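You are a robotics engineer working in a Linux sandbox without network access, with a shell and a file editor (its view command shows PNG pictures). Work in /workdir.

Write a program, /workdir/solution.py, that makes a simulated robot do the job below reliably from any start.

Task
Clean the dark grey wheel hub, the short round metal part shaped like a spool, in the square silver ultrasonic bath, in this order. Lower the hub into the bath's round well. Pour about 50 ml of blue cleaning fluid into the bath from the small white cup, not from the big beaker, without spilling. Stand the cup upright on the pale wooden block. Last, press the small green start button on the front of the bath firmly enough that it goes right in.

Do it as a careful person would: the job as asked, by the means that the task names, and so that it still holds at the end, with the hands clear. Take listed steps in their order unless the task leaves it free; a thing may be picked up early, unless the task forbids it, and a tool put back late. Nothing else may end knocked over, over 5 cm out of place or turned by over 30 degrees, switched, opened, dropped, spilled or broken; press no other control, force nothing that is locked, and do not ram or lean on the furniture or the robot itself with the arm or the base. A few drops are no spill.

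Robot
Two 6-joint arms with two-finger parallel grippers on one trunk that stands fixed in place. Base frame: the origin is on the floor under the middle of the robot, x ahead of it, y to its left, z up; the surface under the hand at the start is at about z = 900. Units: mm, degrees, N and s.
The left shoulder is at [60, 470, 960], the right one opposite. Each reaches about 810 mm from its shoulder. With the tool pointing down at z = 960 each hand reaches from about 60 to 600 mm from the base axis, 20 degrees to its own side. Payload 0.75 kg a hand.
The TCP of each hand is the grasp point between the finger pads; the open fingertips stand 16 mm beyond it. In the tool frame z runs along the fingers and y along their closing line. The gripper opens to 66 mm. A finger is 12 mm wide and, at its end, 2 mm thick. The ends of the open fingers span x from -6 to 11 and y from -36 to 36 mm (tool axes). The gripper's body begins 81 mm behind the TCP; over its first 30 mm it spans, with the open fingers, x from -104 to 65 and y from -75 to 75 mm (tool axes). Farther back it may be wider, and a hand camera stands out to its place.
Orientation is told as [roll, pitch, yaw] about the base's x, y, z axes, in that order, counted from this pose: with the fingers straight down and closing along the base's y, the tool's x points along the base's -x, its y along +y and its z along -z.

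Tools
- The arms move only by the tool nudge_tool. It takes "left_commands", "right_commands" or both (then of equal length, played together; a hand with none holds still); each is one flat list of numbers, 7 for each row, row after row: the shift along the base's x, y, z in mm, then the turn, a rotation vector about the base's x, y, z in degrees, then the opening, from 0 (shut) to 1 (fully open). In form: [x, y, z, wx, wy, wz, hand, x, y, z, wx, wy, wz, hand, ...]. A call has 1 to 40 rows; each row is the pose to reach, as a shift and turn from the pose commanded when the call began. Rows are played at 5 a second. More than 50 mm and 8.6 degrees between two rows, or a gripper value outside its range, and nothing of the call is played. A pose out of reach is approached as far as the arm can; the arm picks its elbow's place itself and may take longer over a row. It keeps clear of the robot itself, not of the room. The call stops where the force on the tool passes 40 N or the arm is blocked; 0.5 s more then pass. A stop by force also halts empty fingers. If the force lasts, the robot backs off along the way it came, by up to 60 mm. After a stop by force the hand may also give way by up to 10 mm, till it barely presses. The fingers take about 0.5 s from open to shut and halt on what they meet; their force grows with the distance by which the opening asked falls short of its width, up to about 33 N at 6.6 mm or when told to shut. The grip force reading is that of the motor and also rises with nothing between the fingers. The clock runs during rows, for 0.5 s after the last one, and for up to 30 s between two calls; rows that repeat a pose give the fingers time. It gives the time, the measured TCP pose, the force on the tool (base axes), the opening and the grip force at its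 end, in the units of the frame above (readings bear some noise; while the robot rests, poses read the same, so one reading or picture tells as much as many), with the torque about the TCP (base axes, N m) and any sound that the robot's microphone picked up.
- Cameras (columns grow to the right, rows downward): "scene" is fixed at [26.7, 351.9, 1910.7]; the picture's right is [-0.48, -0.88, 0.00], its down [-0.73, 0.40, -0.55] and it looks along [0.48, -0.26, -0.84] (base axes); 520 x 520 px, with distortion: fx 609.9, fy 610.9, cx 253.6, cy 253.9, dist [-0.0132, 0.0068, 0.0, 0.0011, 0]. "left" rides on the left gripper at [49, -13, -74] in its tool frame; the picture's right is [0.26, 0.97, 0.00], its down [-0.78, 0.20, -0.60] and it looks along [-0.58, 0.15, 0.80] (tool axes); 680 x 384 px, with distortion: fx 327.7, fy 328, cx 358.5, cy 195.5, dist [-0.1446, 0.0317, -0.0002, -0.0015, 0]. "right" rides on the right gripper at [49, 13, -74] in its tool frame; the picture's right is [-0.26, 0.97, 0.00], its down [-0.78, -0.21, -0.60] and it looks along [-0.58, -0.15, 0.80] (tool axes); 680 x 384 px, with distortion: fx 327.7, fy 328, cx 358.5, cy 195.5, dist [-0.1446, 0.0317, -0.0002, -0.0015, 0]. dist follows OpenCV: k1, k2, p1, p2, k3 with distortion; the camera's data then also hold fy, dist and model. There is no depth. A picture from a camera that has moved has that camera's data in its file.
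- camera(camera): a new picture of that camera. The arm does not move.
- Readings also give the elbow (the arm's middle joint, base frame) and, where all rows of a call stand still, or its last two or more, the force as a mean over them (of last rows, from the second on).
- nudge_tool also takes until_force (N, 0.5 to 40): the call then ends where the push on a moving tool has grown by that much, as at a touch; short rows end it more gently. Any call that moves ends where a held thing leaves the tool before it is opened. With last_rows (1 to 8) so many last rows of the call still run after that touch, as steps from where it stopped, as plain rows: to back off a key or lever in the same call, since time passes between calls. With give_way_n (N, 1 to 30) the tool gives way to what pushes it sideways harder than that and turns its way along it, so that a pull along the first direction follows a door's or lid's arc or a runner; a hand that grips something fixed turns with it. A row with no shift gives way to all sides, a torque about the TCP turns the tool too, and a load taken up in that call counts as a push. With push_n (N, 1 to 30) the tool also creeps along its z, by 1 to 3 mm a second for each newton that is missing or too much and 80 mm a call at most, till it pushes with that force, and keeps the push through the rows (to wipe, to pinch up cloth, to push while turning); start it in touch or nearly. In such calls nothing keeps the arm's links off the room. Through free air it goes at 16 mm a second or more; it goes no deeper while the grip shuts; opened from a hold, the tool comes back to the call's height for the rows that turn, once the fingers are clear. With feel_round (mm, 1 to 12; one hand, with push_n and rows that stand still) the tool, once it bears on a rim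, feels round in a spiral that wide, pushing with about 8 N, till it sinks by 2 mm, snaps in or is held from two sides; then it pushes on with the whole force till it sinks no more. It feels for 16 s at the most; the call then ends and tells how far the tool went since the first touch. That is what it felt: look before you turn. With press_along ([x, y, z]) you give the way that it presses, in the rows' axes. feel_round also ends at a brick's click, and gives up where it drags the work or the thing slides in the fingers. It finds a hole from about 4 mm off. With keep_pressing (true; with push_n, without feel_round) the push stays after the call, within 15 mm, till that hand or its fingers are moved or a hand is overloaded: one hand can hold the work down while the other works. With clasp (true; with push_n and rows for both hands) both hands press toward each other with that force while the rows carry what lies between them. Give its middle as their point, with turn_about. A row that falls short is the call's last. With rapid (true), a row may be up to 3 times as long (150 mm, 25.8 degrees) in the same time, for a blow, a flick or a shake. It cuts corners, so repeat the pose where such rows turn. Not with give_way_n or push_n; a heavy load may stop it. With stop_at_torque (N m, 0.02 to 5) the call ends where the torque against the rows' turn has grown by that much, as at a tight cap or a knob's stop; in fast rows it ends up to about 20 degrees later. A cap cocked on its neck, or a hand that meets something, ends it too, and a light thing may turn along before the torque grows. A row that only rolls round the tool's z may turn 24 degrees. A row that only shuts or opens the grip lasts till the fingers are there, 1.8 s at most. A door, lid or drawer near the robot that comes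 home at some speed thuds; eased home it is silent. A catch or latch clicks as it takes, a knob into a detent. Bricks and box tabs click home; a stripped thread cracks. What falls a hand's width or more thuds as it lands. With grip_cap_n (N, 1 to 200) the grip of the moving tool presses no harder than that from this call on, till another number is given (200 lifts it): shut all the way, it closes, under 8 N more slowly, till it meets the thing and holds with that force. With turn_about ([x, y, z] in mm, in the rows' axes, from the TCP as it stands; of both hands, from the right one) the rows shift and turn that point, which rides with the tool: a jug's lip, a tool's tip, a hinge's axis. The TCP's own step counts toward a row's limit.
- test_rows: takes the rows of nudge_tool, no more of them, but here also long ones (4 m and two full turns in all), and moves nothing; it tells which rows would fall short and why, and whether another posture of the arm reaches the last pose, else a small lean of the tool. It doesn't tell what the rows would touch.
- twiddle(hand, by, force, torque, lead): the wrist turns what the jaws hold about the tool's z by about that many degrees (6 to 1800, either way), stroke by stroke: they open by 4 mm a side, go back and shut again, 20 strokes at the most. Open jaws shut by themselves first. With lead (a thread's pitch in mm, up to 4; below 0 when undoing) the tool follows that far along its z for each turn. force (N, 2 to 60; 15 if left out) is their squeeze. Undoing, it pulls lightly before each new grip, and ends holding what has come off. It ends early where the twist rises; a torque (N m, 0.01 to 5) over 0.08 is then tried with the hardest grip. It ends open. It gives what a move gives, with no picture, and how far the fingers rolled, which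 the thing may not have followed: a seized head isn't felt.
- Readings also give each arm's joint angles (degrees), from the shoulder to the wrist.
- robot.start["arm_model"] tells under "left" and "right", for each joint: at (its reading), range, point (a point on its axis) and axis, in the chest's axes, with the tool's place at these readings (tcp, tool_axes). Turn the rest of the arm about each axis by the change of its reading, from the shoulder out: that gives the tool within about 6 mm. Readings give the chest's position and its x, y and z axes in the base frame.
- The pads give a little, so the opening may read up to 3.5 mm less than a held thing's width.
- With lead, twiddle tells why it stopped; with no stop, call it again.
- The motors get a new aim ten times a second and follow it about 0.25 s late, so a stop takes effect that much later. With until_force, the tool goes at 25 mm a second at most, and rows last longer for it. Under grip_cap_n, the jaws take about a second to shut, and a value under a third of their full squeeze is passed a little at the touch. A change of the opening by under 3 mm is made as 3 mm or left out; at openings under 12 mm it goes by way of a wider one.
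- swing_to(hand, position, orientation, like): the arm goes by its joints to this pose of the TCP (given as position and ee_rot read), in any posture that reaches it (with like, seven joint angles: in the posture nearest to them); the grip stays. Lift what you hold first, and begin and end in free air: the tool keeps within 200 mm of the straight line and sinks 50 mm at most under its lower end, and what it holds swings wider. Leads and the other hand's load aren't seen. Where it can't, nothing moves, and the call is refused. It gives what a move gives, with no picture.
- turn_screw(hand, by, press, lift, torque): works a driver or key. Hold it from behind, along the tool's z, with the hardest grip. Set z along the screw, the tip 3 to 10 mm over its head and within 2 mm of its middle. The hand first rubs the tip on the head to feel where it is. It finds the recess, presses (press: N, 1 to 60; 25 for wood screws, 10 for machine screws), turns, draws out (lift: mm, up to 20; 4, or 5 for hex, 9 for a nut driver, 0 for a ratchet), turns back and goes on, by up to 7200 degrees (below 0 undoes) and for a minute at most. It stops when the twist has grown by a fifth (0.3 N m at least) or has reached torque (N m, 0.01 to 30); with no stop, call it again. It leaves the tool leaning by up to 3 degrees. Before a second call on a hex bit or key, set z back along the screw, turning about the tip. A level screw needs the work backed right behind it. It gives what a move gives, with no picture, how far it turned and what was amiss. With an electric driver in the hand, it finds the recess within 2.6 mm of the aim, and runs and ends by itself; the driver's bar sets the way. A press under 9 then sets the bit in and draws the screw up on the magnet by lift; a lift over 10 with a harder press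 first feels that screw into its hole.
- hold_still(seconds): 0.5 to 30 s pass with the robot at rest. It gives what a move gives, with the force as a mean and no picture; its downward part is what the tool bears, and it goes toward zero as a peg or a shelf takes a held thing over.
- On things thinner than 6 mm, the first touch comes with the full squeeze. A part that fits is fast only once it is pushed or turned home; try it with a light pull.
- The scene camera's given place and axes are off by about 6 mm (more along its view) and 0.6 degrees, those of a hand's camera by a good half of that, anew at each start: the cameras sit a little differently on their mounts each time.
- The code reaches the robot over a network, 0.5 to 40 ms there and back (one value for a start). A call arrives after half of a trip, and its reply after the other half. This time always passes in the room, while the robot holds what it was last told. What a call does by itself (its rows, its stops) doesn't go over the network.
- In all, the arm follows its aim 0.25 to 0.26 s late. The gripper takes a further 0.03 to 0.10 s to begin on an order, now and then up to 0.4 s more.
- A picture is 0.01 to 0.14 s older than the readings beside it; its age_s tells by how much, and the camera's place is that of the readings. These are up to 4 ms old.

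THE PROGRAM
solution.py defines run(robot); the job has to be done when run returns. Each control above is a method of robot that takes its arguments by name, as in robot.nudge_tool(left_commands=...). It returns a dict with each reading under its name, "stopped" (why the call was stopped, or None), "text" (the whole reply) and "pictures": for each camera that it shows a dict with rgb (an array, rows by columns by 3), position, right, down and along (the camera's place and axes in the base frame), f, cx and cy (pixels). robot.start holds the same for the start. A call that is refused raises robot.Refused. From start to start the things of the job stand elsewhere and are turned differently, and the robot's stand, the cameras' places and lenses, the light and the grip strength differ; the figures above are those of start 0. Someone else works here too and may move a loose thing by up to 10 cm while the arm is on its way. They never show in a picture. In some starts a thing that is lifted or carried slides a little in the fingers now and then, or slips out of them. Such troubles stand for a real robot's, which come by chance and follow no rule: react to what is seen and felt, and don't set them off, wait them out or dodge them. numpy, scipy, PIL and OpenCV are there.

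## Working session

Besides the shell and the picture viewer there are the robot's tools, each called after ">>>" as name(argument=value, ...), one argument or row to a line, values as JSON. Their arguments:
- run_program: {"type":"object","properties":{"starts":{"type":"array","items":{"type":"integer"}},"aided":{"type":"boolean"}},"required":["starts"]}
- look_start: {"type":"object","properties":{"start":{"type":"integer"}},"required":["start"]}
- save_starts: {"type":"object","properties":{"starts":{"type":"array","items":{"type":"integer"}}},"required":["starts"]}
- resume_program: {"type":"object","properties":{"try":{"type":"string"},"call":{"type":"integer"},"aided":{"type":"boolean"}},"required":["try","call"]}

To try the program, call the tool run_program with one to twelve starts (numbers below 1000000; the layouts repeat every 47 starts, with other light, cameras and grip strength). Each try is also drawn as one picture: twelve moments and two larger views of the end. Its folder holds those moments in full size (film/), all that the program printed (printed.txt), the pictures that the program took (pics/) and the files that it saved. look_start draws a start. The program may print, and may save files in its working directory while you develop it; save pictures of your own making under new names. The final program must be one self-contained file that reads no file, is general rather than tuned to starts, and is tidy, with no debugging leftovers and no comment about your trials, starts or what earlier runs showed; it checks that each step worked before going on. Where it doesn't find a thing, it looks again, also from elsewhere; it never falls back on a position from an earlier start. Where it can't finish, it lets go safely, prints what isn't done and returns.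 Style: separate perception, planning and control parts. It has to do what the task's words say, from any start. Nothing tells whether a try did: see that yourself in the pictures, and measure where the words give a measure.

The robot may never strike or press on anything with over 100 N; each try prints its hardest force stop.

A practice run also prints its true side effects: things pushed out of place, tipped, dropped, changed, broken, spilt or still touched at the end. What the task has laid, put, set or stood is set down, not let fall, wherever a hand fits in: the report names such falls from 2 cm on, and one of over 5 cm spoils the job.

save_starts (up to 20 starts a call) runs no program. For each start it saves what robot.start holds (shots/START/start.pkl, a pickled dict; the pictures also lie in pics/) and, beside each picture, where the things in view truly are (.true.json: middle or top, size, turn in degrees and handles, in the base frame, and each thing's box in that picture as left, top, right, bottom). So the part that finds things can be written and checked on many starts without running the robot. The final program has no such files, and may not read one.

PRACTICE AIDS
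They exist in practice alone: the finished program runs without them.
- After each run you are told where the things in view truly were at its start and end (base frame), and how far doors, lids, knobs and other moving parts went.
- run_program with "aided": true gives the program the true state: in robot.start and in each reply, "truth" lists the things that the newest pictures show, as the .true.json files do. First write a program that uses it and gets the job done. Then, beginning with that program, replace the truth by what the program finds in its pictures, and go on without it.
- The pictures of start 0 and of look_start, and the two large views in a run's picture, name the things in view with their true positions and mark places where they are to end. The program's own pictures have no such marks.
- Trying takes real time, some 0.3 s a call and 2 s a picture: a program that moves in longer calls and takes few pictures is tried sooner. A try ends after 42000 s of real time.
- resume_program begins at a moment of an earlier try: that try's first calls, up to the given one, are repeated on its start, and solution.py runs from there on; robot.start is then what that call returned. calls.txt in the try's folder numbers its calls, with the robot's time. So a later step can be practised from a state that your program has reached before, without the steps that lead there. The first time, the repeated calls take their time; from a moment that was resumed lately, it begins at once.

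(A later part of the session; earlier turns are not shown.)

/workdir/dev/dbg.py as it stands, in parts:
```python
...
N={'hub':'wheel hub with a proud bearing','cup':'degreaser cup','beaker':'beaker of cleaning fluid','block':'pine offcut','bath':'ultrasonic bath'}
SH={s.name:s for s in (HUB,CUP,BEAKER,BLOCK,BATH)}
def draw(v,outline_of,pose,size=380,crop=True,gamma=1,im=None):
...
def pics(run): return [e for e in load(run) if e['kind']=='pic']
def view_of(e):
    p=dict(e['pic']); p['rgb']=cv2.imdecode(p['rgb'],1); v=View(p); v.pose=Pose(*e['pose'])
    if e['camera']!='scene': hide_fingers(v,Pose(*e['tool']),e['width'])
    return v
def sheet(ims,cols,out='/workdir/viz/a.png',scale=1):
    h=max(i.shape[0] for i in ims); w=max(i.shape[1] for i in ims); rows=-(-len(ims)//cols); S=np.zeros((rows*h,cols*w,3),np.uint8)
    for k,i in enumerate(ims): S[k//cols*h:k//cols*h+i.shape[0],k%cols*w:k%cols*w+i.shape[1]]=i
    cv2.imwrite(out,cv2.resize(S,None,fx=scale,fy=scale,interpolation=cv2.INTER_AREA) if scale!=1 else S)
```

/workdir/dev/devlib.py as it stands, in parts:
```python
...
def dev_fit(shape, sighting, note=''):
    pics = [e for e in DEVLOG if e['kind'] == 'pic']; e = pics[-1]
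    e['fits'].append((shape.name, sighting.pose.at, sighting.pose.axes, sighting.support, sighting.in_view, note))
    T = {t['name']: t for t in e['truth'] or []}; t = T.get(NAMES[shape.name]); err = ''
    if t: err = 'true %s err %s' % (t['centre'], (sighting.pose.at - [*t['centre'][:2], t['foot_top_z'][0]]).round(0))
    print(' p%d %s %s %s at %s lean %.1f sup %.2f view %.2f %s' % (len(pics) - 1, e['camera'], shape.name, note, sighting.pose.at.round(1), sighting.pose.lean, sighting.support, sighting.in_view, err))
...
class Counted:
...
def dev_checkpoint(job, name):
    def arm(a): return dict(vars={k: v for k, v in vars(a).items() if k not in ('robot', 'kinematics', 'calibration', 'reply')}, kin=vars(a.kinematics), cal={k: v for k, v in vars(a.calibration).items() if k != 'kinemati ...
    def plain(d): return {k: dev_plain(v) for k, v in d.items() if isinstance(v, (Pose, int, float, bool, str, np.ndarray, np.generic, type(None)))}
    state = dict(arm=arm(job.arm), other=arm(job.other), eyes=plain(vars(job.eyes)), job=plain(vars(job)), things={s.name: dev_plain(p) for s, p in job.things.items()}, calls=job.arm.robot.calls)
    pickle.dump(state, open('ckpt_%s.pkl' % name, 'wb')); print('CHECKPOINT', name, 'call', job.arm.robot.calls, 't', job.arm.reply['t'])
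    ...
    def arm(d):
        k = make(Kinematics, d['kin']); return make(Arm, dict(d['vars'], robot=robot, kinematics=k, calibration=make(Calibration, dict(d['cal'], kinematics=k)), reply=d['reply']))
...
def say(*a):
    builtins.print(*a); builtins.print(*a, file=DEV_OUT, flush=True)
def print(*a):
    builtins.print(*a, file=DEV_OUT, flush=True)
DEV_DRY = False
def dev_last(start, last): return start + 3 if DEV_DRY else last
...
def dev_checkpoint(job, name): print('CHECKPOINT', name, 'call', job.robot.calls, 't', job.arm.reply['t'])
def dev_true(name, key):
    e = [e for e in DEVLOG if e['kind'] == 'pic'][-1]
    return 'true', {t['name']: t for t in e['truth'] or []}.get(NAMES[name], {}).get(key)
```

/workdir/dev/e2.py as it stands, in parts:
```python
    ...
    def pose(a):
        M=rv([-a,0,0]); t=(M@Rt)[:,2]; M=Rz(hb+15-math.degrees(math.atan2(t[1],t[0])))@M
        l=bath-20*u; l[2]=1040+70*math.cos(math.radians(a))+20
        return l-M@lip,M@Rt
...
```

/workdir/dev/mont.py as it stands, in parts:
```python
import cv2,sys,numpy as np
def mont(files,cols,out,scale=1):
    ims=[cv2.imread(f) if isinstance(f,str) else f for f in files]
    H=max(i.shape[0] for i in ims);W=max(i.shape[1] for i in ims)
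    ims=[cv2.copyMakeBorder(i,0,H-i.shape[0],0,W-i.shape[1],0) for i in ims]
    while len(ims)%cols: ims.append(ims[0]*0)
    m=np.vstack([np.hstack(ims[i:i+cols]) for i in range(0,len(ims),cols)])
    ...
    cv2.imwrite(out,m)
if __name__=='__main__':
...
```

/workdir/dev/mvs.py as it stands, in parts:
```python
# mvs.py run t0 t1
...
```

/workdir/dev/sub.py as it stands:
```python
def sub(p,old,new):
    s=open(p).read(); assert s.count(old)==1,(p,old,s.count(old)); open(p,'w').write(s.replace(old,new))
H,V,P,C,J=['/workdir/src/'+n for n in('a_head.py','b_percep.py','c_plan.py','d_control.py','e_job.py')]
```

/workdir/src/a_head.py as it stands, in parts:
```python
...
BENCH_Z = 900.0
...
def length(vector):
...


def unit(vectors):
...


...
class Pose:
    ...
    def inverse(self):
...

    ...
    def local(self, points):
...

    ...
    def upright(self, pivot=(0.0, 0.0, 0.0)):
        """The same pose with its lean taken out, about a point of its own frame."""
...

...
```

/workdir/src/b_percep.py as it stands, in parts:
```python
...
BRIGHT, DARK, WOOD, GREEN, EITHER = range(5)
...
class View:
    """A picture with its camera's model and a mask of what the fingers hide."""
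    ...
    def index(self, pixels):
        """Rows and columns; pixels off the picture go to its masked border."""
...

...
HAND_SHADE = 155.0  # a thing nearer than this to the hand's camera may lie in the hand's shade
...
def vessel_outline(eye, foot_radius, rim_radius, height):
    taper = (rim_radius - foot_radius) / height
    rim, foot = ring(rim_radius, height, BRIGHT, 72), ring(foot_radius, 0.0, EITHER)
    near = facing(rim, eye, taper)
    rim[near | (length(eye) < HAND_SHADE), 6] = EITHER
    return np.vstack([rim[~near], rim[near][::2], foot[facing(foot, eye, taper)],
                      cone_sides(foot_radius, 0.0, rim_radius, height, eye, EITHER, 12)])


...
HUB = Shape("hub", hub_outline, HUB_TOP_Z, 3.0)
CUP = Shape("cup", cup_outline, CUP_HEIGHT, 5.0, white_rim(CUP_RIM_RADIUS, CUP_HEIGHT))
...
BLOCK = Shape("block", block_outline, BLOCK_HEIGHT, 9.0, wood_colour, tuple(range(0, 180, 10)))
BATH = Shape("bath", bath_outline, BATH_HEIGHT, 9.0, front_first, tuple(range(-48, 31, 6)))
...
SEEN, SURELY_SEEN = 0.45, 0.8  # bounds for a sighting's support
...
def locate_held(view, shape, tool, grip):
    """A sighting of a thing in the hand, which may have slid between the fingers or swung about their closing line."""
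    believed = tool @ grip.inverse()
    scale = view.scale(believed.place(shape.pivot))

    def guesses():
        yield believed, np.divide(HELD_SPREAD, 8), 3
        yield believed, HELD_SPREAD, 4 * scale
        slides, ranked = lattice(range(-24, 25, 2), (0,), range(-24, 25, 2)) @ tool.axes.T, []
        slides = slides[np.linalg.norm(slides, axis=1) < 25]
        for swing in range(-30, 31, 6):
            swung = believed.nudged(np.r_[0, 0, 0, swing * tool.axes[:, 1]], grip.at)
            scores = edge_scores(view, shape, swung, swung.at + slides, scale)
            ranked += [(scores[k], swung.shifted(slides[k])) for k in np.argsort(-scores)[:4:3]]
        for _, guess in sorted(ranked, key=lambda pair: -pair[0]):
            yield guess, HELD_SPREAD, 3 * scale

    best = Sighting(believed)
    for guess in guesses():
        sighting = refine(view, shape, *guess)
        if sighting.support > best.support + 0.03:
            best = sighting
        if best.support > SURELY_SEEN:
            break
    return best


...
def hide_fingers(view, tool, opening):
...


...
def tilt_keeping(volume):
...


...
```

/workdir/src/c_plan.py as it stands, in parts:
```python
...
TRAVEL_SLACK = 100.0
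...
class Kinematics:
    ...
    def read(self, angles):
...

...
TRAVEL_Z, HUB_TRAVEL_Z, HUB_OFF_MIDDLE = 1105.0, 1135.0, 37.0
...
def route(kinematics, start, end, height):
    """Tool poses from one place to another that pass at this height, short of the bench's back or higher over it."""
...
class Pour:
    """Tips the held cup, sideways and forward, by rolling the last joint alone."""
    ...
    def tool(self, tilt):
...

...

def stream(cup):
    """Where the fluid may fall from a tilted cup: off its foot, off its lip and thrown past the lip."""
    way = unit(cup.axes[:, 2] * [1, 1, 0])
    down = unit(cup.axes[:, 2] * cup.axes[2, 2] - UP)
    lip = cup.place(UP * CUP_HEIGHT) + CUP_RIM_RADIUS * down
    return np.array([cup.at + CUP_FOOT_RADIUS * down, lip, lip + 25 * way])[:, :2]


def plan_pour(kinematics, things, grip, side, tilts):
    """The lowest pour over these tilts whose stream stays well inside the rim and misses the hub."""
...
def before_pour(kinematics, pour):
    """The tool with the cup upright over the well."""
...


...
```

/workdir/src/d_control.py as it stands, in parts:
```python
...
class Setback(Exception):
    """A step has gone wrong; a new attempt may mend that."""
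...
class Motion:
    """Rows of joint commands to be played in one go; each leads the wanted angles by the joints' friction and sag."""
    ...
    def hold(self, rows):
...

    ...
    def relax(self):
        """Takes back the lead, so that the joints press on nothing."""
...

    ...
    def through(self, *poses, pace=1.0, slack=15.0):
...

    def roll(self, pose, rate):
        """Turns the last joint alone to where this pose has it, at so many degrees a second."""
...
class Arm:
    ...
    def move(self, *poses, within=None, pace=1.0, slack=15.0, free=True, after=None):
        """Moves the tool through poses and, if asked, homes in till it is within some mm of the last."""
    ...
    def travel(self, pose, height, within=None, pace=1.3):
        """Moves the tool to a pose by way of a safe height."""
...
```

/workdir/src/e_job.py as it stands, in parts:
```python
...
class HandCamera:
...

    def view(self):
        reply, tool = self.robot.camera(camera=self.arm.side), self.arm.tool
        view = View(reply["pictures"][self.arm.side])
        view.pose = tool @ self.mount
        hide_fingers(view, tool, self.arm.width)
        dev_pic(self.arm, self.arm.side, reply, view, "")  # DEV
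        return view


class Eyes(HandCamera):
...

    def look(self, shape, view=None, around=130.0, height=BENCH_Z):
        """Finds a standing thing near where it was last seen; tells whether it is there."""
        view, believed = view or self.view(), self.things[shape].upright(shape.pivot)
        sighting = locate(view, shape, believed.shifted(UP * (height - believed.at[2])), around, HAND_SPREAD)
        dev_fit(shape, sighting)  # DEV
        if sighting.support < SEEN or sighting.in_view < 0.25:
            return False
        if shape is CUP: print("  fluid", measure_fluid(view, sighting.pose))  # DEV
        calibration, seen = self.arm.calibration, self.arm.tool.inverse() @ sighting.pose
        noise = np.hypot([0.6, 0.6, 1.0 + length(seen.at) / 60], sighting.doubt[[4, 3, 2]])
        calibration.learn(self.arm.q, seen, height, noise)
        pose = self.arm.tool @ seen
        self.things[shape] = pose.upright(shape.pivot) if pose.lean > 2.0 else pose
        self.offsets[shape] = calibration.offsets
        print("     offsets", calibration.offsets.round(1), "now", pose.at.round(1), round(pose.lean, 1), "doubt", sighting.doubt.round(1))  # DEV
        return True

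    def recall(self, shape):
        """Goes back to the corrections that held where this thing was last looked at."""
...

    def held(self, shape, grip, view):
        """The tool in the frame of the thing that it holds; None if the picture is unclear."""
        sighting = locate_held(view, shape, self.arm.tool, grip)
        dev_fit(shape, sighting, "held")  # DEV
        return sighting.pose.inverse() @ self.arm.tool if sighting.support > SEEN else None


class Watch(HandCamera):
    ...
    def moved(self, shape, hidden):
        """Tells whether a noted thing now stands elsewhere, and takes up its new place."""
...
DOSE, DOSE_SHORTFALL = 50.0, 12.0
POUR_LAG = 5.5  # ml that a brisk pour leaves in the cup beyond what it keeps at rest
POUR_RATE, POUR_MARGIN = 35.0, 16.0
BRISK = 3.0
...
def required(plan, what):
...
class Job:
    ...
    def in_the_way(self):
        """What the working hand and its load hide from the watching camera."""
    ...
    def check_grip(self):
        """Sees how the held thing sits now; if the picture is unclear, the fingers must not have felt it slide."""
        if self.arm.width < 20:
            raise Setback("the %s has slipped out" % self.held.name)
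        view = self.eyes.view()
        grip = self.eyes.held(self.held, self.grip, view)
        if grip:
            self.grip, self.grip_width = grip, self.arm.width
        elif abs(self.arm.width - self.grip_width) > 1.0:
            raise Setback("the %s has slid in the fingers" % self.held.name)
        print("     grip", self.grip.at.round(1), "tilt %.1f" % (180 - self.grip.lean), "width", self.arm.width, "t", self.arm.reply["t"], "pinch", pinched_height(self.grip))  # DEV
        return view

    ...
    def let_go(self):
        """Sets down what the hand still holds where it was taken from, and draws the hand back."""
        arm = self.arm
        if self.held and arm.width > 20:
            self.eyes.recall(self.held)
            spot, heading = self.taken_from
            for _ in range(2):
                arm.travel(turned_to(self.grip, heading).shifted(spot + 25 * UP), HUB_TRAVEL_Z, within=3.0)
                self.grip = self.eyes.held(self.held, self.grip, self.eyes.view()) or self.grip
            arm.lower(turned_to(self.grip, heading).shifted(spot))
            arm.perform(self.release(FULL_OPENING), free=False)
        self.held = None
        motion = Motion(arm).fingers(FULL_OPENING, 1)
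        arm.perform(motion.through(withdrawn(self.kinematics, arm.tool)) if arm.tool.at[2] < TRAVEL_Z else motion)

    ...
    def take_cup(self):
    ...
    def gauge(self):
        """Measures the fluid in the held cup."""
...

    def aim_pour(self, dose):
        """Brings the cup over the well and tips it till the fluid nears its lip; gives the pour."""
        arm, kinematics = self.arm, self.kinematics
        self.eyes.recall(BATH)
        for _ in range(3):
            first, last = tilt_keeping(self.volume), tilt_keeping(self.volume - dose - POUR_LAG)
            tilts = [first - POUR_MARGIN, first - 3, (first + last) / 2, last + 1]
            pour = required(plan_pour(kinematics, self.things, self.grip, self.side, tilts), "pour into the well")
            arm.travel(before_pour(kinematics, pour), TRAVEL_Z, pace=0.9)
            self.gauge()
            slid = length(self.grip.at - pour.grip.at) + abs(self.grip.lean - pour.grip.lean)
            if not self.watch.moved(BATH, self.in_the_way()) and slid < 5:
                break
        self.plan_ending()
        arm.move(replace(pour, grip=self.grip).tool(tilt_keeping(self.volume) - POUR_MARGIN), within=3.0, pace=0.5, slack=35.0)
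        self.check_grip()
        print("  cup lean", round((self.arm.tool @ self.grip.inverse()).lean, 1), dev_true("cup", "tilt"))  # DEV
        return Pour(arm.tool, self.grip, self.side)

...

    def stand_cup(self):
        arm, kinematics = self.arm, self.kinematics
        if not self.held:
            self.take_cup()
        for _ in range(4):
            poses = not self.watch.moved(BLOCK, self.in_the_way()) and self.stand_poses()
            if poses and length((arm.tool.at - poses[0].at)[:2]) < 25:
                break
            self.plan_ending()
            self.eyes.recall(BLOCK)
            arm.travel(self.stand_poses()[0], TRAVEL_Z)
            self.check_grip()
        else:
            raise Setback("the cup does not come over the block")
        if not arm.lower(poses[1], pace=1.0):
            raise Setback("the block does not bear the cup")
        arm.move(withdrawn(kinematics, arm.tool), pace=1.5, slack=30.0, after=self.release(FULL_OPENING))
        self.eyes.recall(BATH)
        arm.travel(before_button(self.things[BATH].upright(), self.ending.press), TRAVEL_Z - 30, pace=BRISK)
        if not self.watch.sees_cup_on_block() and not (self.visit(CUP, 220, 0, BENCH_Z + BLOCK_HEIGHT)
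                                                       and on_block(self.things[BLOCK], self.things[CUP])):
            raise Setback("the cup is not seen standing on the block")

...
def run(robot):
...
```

View /workdir/viz/a.png

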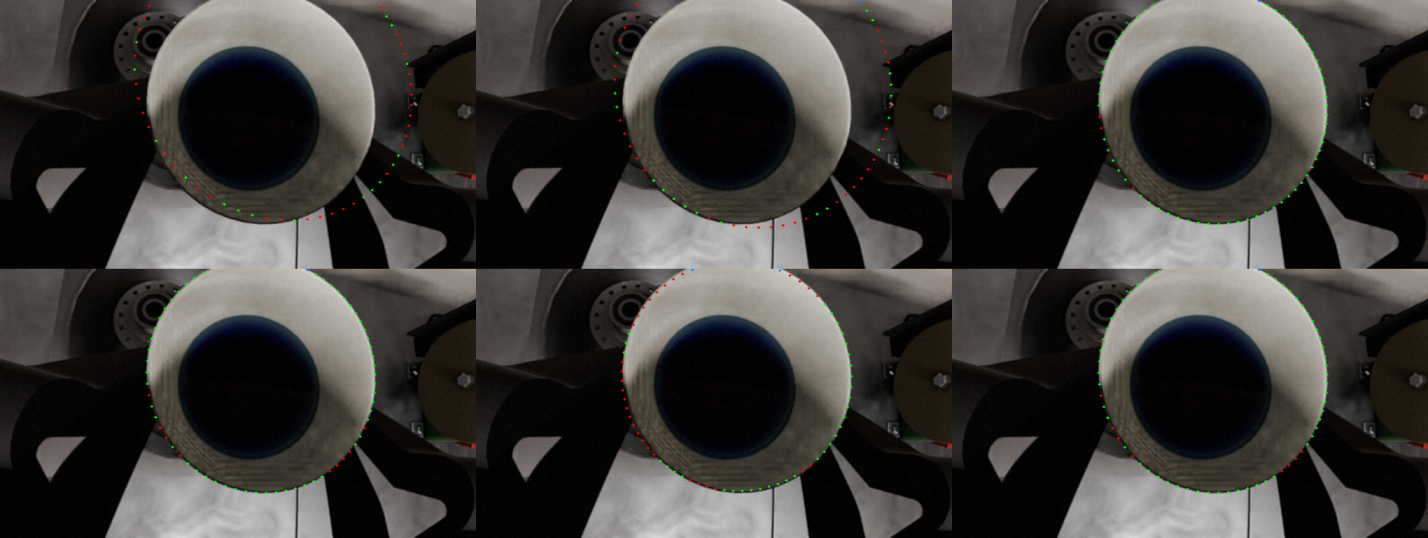

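```bash
cd /workdir && python3 - <<'EOF'
exec(open('/workdir/dev/sub.py').read())
sub(V,'''        if sighting.support > best.support + 0.03:
            best = sighting
        if best''','''        between_fingers = abs(tool.local(sighting.pose.at)[1]) < 8
        if between_fingers and sighting.support > best.support + 0.03:
            best = sighting
        if best''')
EOF
python3 dev/t_near.py new 21 22 23 24 | grep -A12 '^h'
python3 - <<'EOF'
exec(open('/workdir/dev/sub.py').read())
sub(V,'''    rim[near | (length(eye) < HAND_SHADE), 6] = EITHER
''','''    rim[near if length(eye) > HAND_SHADE else rim[:, :2] @ unit(eye[:2]) < rim_radius / 2, 6] = EITHER
''')
EOF
python3 dev/t_near.py new 21 22 23 24
```

```text
h 196 sup pct [0.18 0.83 0.87 0.97] lean err rms 1.48 tilted only 1.04 -0.33 time [0.03 0.07 1.13]
    021_start12 28 sup 0.91 err -3.5 true 35
    021_start12 29 sup 0.97 err -3.1 true 6
    021_start9 30 sup 0.22 err 11.6 true 6
    021_start9 31 sup 0.18 err 10.7 true 2
s 74 sup pct [0.55 0.71 0.86 0.95] lean err rms 0.70 tilted only 0.0 0.0 time [0. 0. 0.]
    021_start6 21 sup 0.55 err 3.8 true 0
    021_start6 37 sup 0.69 err 2.1 true 0
h 196 sup pct [0.31 0.72 0.8  0.89] lean err rms 2.89 tilted only 1.54 -0.52 time [0.04 0.46 1.12]
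    021_start12 28 sup 0.89 err -5.8 true 35
    021_start12 29 sup 0.94 err -4.2 true 6
    021_start9 27 sup 0.87 err -4.1 true 41
    021_start9 30 sup 0.31 err 35.9 true 6
    021_start9 31 sup 0.31 err 9.3 true 2
    023_start22 37 sup 0.71 err -0.7 true 29
    024_start35 28 sup 0.72 err -0.6 true 1
```

```bash
cd /workdir && python3 - <<'EOF'
exec(open('/workdir/dev/sub.py').read())
sub(V,'''    rim[near if length(eye) > HAND_SHADE else rim[:, :2] @ unit(eye[:2]) < rim_radius / 2, 6] = EITHER
''','''    before_wall = (length(eye[:2]) > rim_radius) & (rim[:, :2] @ unit(eye[:2]) > rim_radius / 2)
    rim[near if length(eye) > HAND_SHADE else ~before_wall, 6] = EITHER
''')
sub(J,'''    def view(self):
        reply, tool = self.robot.camera(camera=self.arm.side), self.arm.tool
        view = View(reply["pictures"][self.arm.side])
        view.pose = tool @ self.mount
        hide_fingers(view, tool, self.arm.width)
''','''    def view(self, over_cup=False):
        """A new picture; the fingers are masked unless the cup's mouth lies in front of them."""
        reply, tool = self.robot.camera(camera=self.arm.side), self.arm.tool
        view = View(reply["pictures"][self.arm.side])
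        view.pose = tool @ self.mount
        if not over_cup:
            hide_fingers(view, tool, self.arm.width)
''')
sub(J,'''    def look(self, shape, view=None, around=130.0, height=BENCH_Z):''','''    def look(self, shape, around=130.0, height=BENCH_Z):''')
sub(J,'''        view, believed = view or self.view(), self.things[shape].upright(shape.pivot)
''','''        believed = self.things[shape].upright(shape.pivot)
        view = self.view(over_cup=shape is CUP and length(believed.at - self.arm.tool.at) < 70)
''')
sub(J,'''    def held(self, shape, grip, view):
        """The tool in the frame of the thing that it holds; None if the picture is unclear."""
        sighting = locate_held(view, shape, self.arm.tool, grip)
        dev_fit(shape, sighting, "held")  # DEV
        return sighting.pose.inverse() @ self.arm.tool if sighting.support > SEEN else None
''','''    def held(self, shape, grip):
        """The tool in the frame of the thing that it holds, or None if that is unclear, and the picture."""
        view = self.view(over_cup=shape is CUP)
        sighting = locate_held(view, shape, self.arm.tool, grip)
        dev_fit(shape, sighting, "held")  # DEV
        return sighting.pose.inverse() @ self.arm.tool if sighting.support > SEEN else None, view
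''')
sub(J,'''        view = self.eyes.view()
        grip = self.eyes.held(self.held, self.grip, view)
''','''        grip, view = self.eyes.held(self.held, self.grip)
''')
sub(J,"self.eyes.held(self.held, self.grip, self.eyes.view()) or self.grip","self.eyes.held(self.held, self.grip)[0] or self.grip")
EOF
python3 dev/t_near.py new 21 22 23 24
cat > dev/t_hubheld.py <<'EOF'
exec(open('/workdir/dev/dbg.py').read())
from multiprocessing import Pool
def one(d):
    grip=None; o=[]
    for k,e in enumerate(pics(d)):
        for name,at,axes,sup,inv,note in e['fits']:
            if e['camera']!='left' or name!='hub' or not e['truth']: continue
            tool=Pose(*e['tool']); T={t['name']:t for t in e['truth'] or []}.get(N[name],{})
            if note=='': grip=Pose(at,axes).inverse()@tool
            if note=='held':
                t=time.time(); s=locate_held(view_of(e),HUB,tool,grip)
                o.append((d,k,sup,s.support,s.pose.lean-T.get('tilt',0),length(s.pose.at-at),time.time()-t))
                if s.support>SEEN: grip=s.pose.inverse()@tool
    return o
ds=[d for run in sys.argv[1:] for d in sorted(glob.glob('/workdir/runs/%03d_start%s'%(int(run.split('.')[0]),run.split('.')[1] if '.' in run else '*')))]
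r=sum(Pool(2).map(one,ds),[]); A=np.array([x[2:] for x in r]); print(len(r),np.percentile(A,[0,5,50,95,100],axis=0).round(2))
for x in r:
    if x[3]<0.65 or abs(x[4])>3 or x[5]>2: print('   ',x[0].split('/')[-1],x[1],'old %.2f new %.2f err %.1f moved %.1f t %.1f'%x[2:])
EOF
python3 dev/t_hubheld.py 21 22 23 24
```

```text
s 74 sup pct [0.55 0.71 0.89 0.96] lean err rms 0.70 tilted only 0.0 0.0 time [0. 0. 0.]
    021_start6 21 sup 0.55 err 3.8 true 0
    021_start6 37 sup 0.69 err 2.1 true 0
h 196 sup pct [0.26 0.83 0.87 0.97] lean err rms 4.35 tilted only 1.09 -0.27 time [0.03 0.08 1.08]
    021_start12 28 sup 0.91 err -3.5 true 35
    021_start12 29 sup 0.97 err -3.1 true 6
    021_start9 30 sup 0.30 err 43.2 true 6
    021_start9 31 sup 0.26 err 40.6 true 2
138 [[ 0.55  0.53 -1.7   0.    0.02]
 [ 0.73  0.73 -0.92  0.01  0.02]
 [ 0.84  0.83  0.16  0.13  0.02]
 [ 0.92  0.92  0.89  0.99  0.36]
 [ 0.95  0.95  1.12  1.71  0.39]]
    023_start34 14 old 0.55 new 0.53 err 0.6 moved 1.7 t 0.3
    024_start24 17 old 0.59 new 0.62 err 1.1 moved 0.1 t 0.4
```

```bash
cd /workdir && python3 - <<'EOF'
exec(open('/workdir/dev/sub.py').read())
s=open(J).read()
a=s.index("    def aim_pour("); b=s.index("    def stand_cup(")
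s=s[:a]+'''    def aim_pour(self):
        """Brings the cup over the well; gives the pour."""
        arm, kinematics = self.arm, self.kinematics
        self.eyes.recall(BATH)
        for _ in range(3):
            first, last = tilt_keeping(self.volume), tilt_leaving((self.full or self.volume) - DOSE)
            tilts = [first - POUR_MARGIN, first - 3, (first + last) / 2, last + 1]
            pour = required(plan_pour(kinematics, self.things, self.grip, self.side, tilts), "pour into the well")
            arm.travel(before_pour(kinematics, pour), TRAVEL_Z, pace=0.9)
            self.gauge()
            slid = length(self.grip.at - pour.grip.at) + abs(self.grip.lean - pour.grip.lean)
            if not self.watch.moved(BATH, self.in_the_way()) and slid < 5:
                break
        self.plan_ending()
        return pour

    def plan_ending(self):
        """Plans beforehand what follows the pour, so that the filled bath is started without delay."""
        self.watch.moved(BLOCK, self.in_the_way())
        self.ending = required(plan_ending(self.kinematics, self.things, self.grip, self.side), "reach the block and the button")

    def stand_poses(self):
        return stand_poses(self.kinematics, self.grip, self.ending.spot, self.ending.heading)

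    def tip(self, pour):
        """Tips the cup till it keeps just what is to stay in it, rights it and carries it over the block."""
        arm = self.arm
        arm.move(replace(pour, grip=self.grip).tool(tilt_keeping(self.volume) - POUR_MARGIN), within=3.0, pace=0.5, slack=35.0)
        self.check_grip()
        print("  cup lean", round((self.arm.tool @ self.grip.inverse()).lean, 1), dev_true("cup", "tilt"))  # DEV
        if not self.stand_poses():
            self.plan_ending()
        pour, last = Pour(arm.tool, self.grip, self.side), tilt_leaving(self.full - DOSE)
        say("POUR t", arm.reply["t"], "V %.1f last %.1f" % (self.volume, last))  # DEV
        last = dev_last(tilt_keeping(self.volume) - POUR_MARGIN, last)  # DEV
        way = route(self.kinematics, arm.tool, self.stand_poses()[0], TRAVEL_Z)
        motion = Motion(arm).relax().roll(pour.tool(last), POUR_RATE).hold(3).through(way[0], pace=BRISK, slack=TRAVEL_SLACK)
        self.eyes.recall(BLOCK)
        arm.move(*way[1:], pace=BRISK, slack=TRAVEL_SLACK, after=motion)

    def pour(self):
        self.take_cup()
        self.gauge()
        dev_checkpoint(self, "pour")  # DEV
        pour = self.aim_pour()
        self.full = self.full or self.volume
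        for _ in range(3):
            self.tip(pour)
            self.gauge()
            say("LEFT %.1f poured %.1f" % (self.volume, self.full - self.volume), "t", self.arm.reply["t"])  # DEV
            if DEV_DRY: return  # DEV
            if self.full - self.volume > DOSE - DOSE_SHORTFALL or self.volume < 5:
                return
            self.eyes.recall(BATH)
            self.arm.travel(before_pour(self.kinematics, replace(pour, grip=self.grip)), TRAVEL_Z, pace=2.0)
            if self.watch.moved(BATH, self.in_the_way()):
                pour = self.aim_pour()
        raise Setback("too little has been poured")

'''+s[b:]
open(J,'w').write(s)
sub(J,'''POUR_LAG = 5.5  # ml that a brisk pour leaves in the cup beyond what it keeps at rest
''','')
sub(P,'''def stream(cup):''','''def tilt_leaving(volume):
    """How far a brisk pour tips the cup to leave these ml in it; some stay beyond what it would keep at rest."""
    return tilt_keeping(volume - np.interp(volume, (10, 35), (2.0, 6.5)))


def stream(cup):''')
EOF
grep -n "SETBACK\|!!" runs/024_start24/out.txt runs/024_start27/out.txt; sed -n '/p14 /,/p34 /p' runs/024_start24/out.txt | grep -v offsets; python3 dev/mvs.py 24.24 60 125
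```

```text
runs/024_start24/out.txt:53:  !! 103.5 {'stopped': 'stopped in row 27 (left hand): the force on the tool passed its limit at 46 N (the readings are from after the stop); the commanded pose is now the measured one'}
runs/024_start24/out.txt:55:SETBACK 104.2 stopped in row 27 (left hand): the force on the tool passed its limit at 46 N (the readings are from after the stop); the commanded pose is now the measured one
runs/024_start27/out.txt:37:  !! 56.4 {'stopped': 'stopped in row 6 (left hand): the held thing left the tool; the commanded pose is now the measured one'}
runs/024_start27/out.txt:39:SETBACK 57.1 stopped in row 6 (left hand): the held thing left the tool; the commanded pose is now the measured one
 p14 left hub held at [497.  157.6 924. ] lean 2.6 sup 0.76 view 0.79 true [493.0, 161.0, 946.0] err [ 4. -3.  3.]
     grip [-0.8  2.3 63.6] tilt 43.1 width 30.1 t 56.4 pinch 7.317073170731707
 p15 left hub held at [ 656.1  188.4 1070. ] lean 6.8 sup 0.77 view 0.79 true [649.0, 193.0, 1092.0] err [ 7. -5.  7.]
     grip [-0.6  1.4 63.8] tilt 43.4 width 29.1 t 59.4 pinch 6.585365853658537
 p16 right bath check at [685.9 172.6 900.3] lean 0.1 sup 0.58 view 0.60 true [679.0, 176.0, 970.0] err [ 7. -3.  0.]
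 p16 right bath search at [686.1 172.9 900.2] lean 0.1 sup 0.59 view 0.60 true [679.0, 176.0, 970.0] err [ 7. -3.  0.]
  lower 10.0 [ 2.6 -0.8  0.8] 63.9
 p17 left hub held at [659.7 148.1 975.4] lean 1.1 sup 0.59 view 0.79 true [653.0, 152.0, 996.0] err [ 7. -4.  1.]
     grip [-0.8  1.8 63.6] tilt 44.0 width 29.1 t 63.9 pinch 6.829268292682928
 p18 left hub  at [660.8 144.4 975.5] lean 1.5 sup 0.88 view 1.00 true [653.0, 149.0, 996.0] err [ 8. -5.  2.]
 p19 left block  at [ 262.9 -115.7  899.7] lean 0.5 sup 1.00 view 0.87 true [260.0, -116.0, 917.0] err [ 3.  0. -0.]
 p20 right block note at [ 258.1 -101.7  919.9] lean 3.0 sup 0.91 view 1.00 true [260.0, -116.0, 917.0] err [-2. 14. 20.]
 p21 left bath  at [683.7 173.3 899.3] lean 0.3 sup 0.60 view 0.85 true [679.0, 176.0, 970.0] err [ 5. -3. -1.]
 p22 right bath note at [675.6 198.  937.5] lean 2.6 sup 0.58 view 0.60 true [679.0, 176.0, 970.0] err [-3. 22. 37.]
 p23 left cup  at [411.5 381.  886.9] lean 7.4 sup 0.44 view 1.00 true [549.0, 121.0, 935.0] err [-137.  260.  -13.]
 p24 scene cup  at [401.  374.4 900. ] lean 0.0 sup 0.52 view 1.00 true [549.0, 121.0, 935.0] err [-148.  253.    0.]
 p25 left cup  at [410.1 381.7 891.6] lean 6.5 sup 0.45 view 1.00 true [549.0, 121.0, 935.0] err [-139.  261.   -8.]
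  fluid 0.01580529522157975
  !! 103.5 {'stopped': 'stopped in row 27 (left hand): the force on the tool passed its limit at 46 N (the readings are from after the stop); the commanded pose is now the measured one'}
Setback: stopped in row 27 (left hand): the force on the tool passed its limit at 46 N (the readings are from after the stop); the commanded pose is now the measured one
SETBACK 104.2 stopped in row 27 (left hand): the force on the tool passed its limit at 46 N (the readings are from after the stop); the commanded pose is now the measured one
 p26 left block  at [ 253.2 -117.2  900. ] lean 1.1 sup 0.98 view 1.00 true [260.0, -116.0, 917.0] err [-7. -1.  0.]
 p27 right block note at [ 258.1 -102.1  919.9] lean 2.9 sup 0.91 view 1.00 true [260.0, -116.0, 917.0] err [-2. 14. 20.]
 p28 left bath  at [682.8 168.9 901.1] lean 1.0 sup 0.65 view 0.78 true [679.0, 176.0, 970.0] err [ 4. -7.  1.]
 p29 right bath note at [700.6 222.7 928.2] lean 2.5 sup 0.54 view 0.64 true [679.0, 176.0, 970.0] err [22. 47. 28.]
 p30 left cup  at [463.6 379.6 913.7] lean 1.0 sup 0.23 view 0.80 true [549.0, 121.0, 935.0] err [-85. 259.  14.]
 p31 scene cup  at [412.8 408.2 900. ] lean 0.0 sup 0.53 view 1.00 true [549.0, 121.0, 935.0] err [-136.  287.    0.]
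 p32 left cup  at [477.3 360.1 894.2] lean 1.7 sup 0.28 view 0.90 true [549.0, 121.0, 935.0] err [-72. 239.  -6.]
 p33 left cup sweep at [628.6 194.4 910.1] lean 2.2 sup 0.42 view 1.00 true [549.0, 121.0, 935.0] err [80. 73. 10.]
 p34 left cup sweep at [535.9 118.6 896. ] lean 2.8 sup 0.94 view 1.00 true [549.0, 121.0, 935.0] err [-13.  -2.  -4.]
62.6 11 at [ 652.  149. 1054.] cmd-at [-1.  0. 18.] q [-31.  40.  41.  13.  57. -19.] lead [-0.1 -1.2 -0.4  0.4 -0.3 -0.2] F [-28.4, 17.6, -13.3] w 29.1  
63.9 4 at [ 657.  148. 1039.] cmd-at [-2. -0.  6.] q [-31.  41.  43.  14.  55. -19.] lead [-0.1 -0.8  0.3  0.1  0.1 -0.2] F [4.2, -1.9, 6.9] w 29.1  
66.2 3 at [ 657.  148. 1038.] cmd-at [-1.  1. 30.] q [-31.  41.  43.  14.  54. -19.] lead [-0.  -1.9 -0.9  0.  -0.   0. ] F [8.2, -5.3, -1.2] w 44.2  
69.1 12 at [ 650.  192. 1138.] cmd-at [-8.  5. 40.] q [-28.  33.  41.  10.  59. -14.] lead [ 0.1 -3.  -0.8 -0.  -0.1  0. ] F [-0.9, -0.1, -9.6] w 44.2  
73.3 18 at [ 581.  176. 1151.] cmd-at [-9.  2. 25.] q [-37.  18.  64.  32.  51. 139.] lead [-0.3 -2.6  0.3  0.3 -0.4  0.1] F [16.7, -12.7, 6.4] w 65.9  
78.5 23 at [ 234.  -70. 1051.] cmd-at [-2. -0.  3.] q [-79.  16.  82.  29.  44. 137.] lead [-0.2 -0.3 -0.1 -0.1 -0.   0.2] F [0.5, -2.9, 8.1] w 65.9  
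84.1 24 at [ 592.  200. 1146.] cmd-at [ 1.  1. 10.] q [-34.  19.  65.  32.  52. 140.] lead [ 0.1 -0.5 -0.5  0.3 -0.4 -0.3] F [-15.8, 9.9, -9.5] w 65.9  
88.7 16 at [ 336.  376. 1096.] cmd-at [-1. -0.  5.] q [-36. -37. 127.  33.  56. 129.] lead [-0.2 -0.8 -0.1  0.2 -0.2 -0.2] F [7.1, -7.6, 7.9] w 65.9  
93.1 19 at [ 233.  641. 1154.] cmd-at [-1.  2.  4.] q [ 45. -18.  91.   1. 110.  -2.] lead [ 0.4  0.1 -0.9 -0.1  0.3  0.2] F [-6.1, -7.6, -11.5] w 65.9  
97.3 17 at [ 341.  389. 1094.] cmd-at [-1. -1.  6.] q [-34. -37. 127.  33.  57. 130.] lead [-0.4 -0.7 -0.3  0.4 -0.1 -0.4] F [8.0, -5.3, 5.7] w 65.9  
103.5 27 at [ 395.  400. 1042.] cmd-at [ -9.   1. -46.] q [ 10. -21. 129. -50.  54. -95.] lead [-0.4  3.8  3.6  1.3 -1.7 -1.1] F [-3.4, -0.9, -1.6] w 65.9 stopped in row 27 (lef 
104.2 1 at [ 395.  399. 1042.] cmd-at [2. 0. 3.] q [ 10. -21. 129. -50.  53. -95.] lead [ 0.   0.1 -0.6  0.1  0.2 -0.2] F [-4.3, 1.2, 2.3] w 65.9  
106.5 9 at [ 331.  467. 1087.] cmd-at [-1.  1.  9.] q [  22.  -28.  119.  -30.   78. -104.] lead [ 0.1 -0.9 -1.   0.2  0.4  0. ] F [3.0, -1.7, -8.8] w 65.9  
113.2 30 at [ 277.  -67. 1037.] cmd-at [-2. -1.  4.] q [ -61.   20.   79.  -27.   46. -139.] lead [-0.2 -0.2 -0.3 -0.   0.1  0.1] F [2.5, -2.0, 6.3] w 65.9  
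118.9 25 at [ 632.  251. 1148.] cmd-at [ 1. -0.  9.] q [ -13.   23.   58.  -31.   55. -142.] lead [ 0.  -0.2 -0.7 -0.2 -0.2 -0.1] F [-21.7, 3.8, -9.6] w 65.9  
123.7 18 at [ 358.  429. 1084.] cmd-at [ 1.  1. -1.] q [  12.  -34.  128.  -35.   57. -125.] lead [ 0.4  0.4 -0.1 -0.6  0.1  0.5] F [0.7, 2.0, 8.0] w 65.9  
```

```bash
cd /workdir && head -22 runs/024_start24/out.txt | grep -v offsets; python3 - <<'EOF'
exec(open('/workdir/dev/dbg.py').read())
P_=pics('24.24'); ims=[]
for k in (0,24):
    e=P_[k]; v=view_of(e); im=v.rgb[...,::-1].astype('uint8')
    for name,at,axes,*_ in e['fits']:
        if name=='cup': im=draw(v,SH[name].outline,Pose(at,axes),crop=False,im=im)
    ims.append(cv2.resize(im[120:400,120:400],None,fx=2.5,fy=2.5,interpolation=cv2.INTER_CUBIC))
e=P_[25]; v=view_of(e); f=e['fits'][0]; ims.append(draw(v,CUP.outline,Pose(f[1],f[2]),crop=False))
sheet(ims,3,scale=.8)
EOF
```

```text
 p0 scene bath  at [666.7 164.6 899.9] lean 0.1 sup 0.74 view 1.00 true [674.0, 178.0, 970.0] err [ -7. -13.  -0.]
 p0 scene hub  at [281.6  82.7 900. ] lean 0.0 sup 0.64 view 1.00 true [286.0, 90.0, 922.0] err [-4. -7. -0.]
 p0 scene cup  at [461.6 114.5 899.9] lean 0.0 sup 0.93 view 1.00 true [468.0, 121.0, 935.0] err [-6. -6. -0.]
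 p0 scene block  at [ 257.9 -118.6  899.8] lean 0.0 sup 0.52 view 1.00 true [260.0, -116.0, 917.0] err [-2. -3. -0.]
 p0 scene beaker  at [411.9 367.1 899.8] lean 0.0 sup 0.95 view 1.00 true [418.0, 380.0, 965.0] err [ -6. -13.  -0.]
 p1 left bath  at [671.8 194.3 889.2] lean 1.9 sup 0.88 view 0.91 true [674.0, 178.0, 970.0] err [ -2.  16. -11.]
 p2 left beaker  at [425.1 388.6 900.8] lean 1.2 sup 0.79 view 1.00 true [418.0, 380.0, 965.0] err [7. 9. 1.]
 p4 left bath  at [685.  172.2 903.7] lean 1.0 sup 0.86 view 0.48 true [674.0, 178.0, 970.0] err [11. -6.  4.]
 p5 right bath note at [670.7 201.5 938. ] lean 2.9 sup 0.83 view 0.57 true [674.0, 178.0, 970.0] err [-3. 24. 38.]
 p6 left hub  at [292.   87.5 898.4] lean 0.4 sup 0.80 view 1.00 true [286.0, 90.0, 922.0] err [ 6. -2. -2.]
 p7 left cup  at [441.9  14.  882.9] lean 0.6 sup 0.20 view 1.00 true [468.0, 121.0, 935.0] err [ -26. -107.  -17.]
 p8 scene cup  at [397.5 361.1 900. ] lean 0.0 sup 0.60 view 1.00 true [468.0, 121.0, 935.0] err [-71. 240.  -0.]
 p8 scene beaker  at [411.9 366.9 899.8] lean 0.0 sup 0.95 view 1.00 true [418.0, 380.0, 965.0] err [ -6. -13.  -0.]
 p9 left hub  at [290.6  87.5 900.1] lean 0.3 sup 0.82 view 1.00 true [286.0, 90.0, 922.0] err [ 5. -3.  0.]
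 p10 left hub  at [288.8  87.2 900.1] lean 0.3 sup 0.79 view 0.77 true [286.0, 90.0, 922.0] err [ 3. -3.  0.]
 p11 left hub  at [289.2  86.5 900.5] lean 0.2 sup 0.76 view 0.82 true [286.0, 90.0, 922.0] err [ 3. -3.  0.]
```

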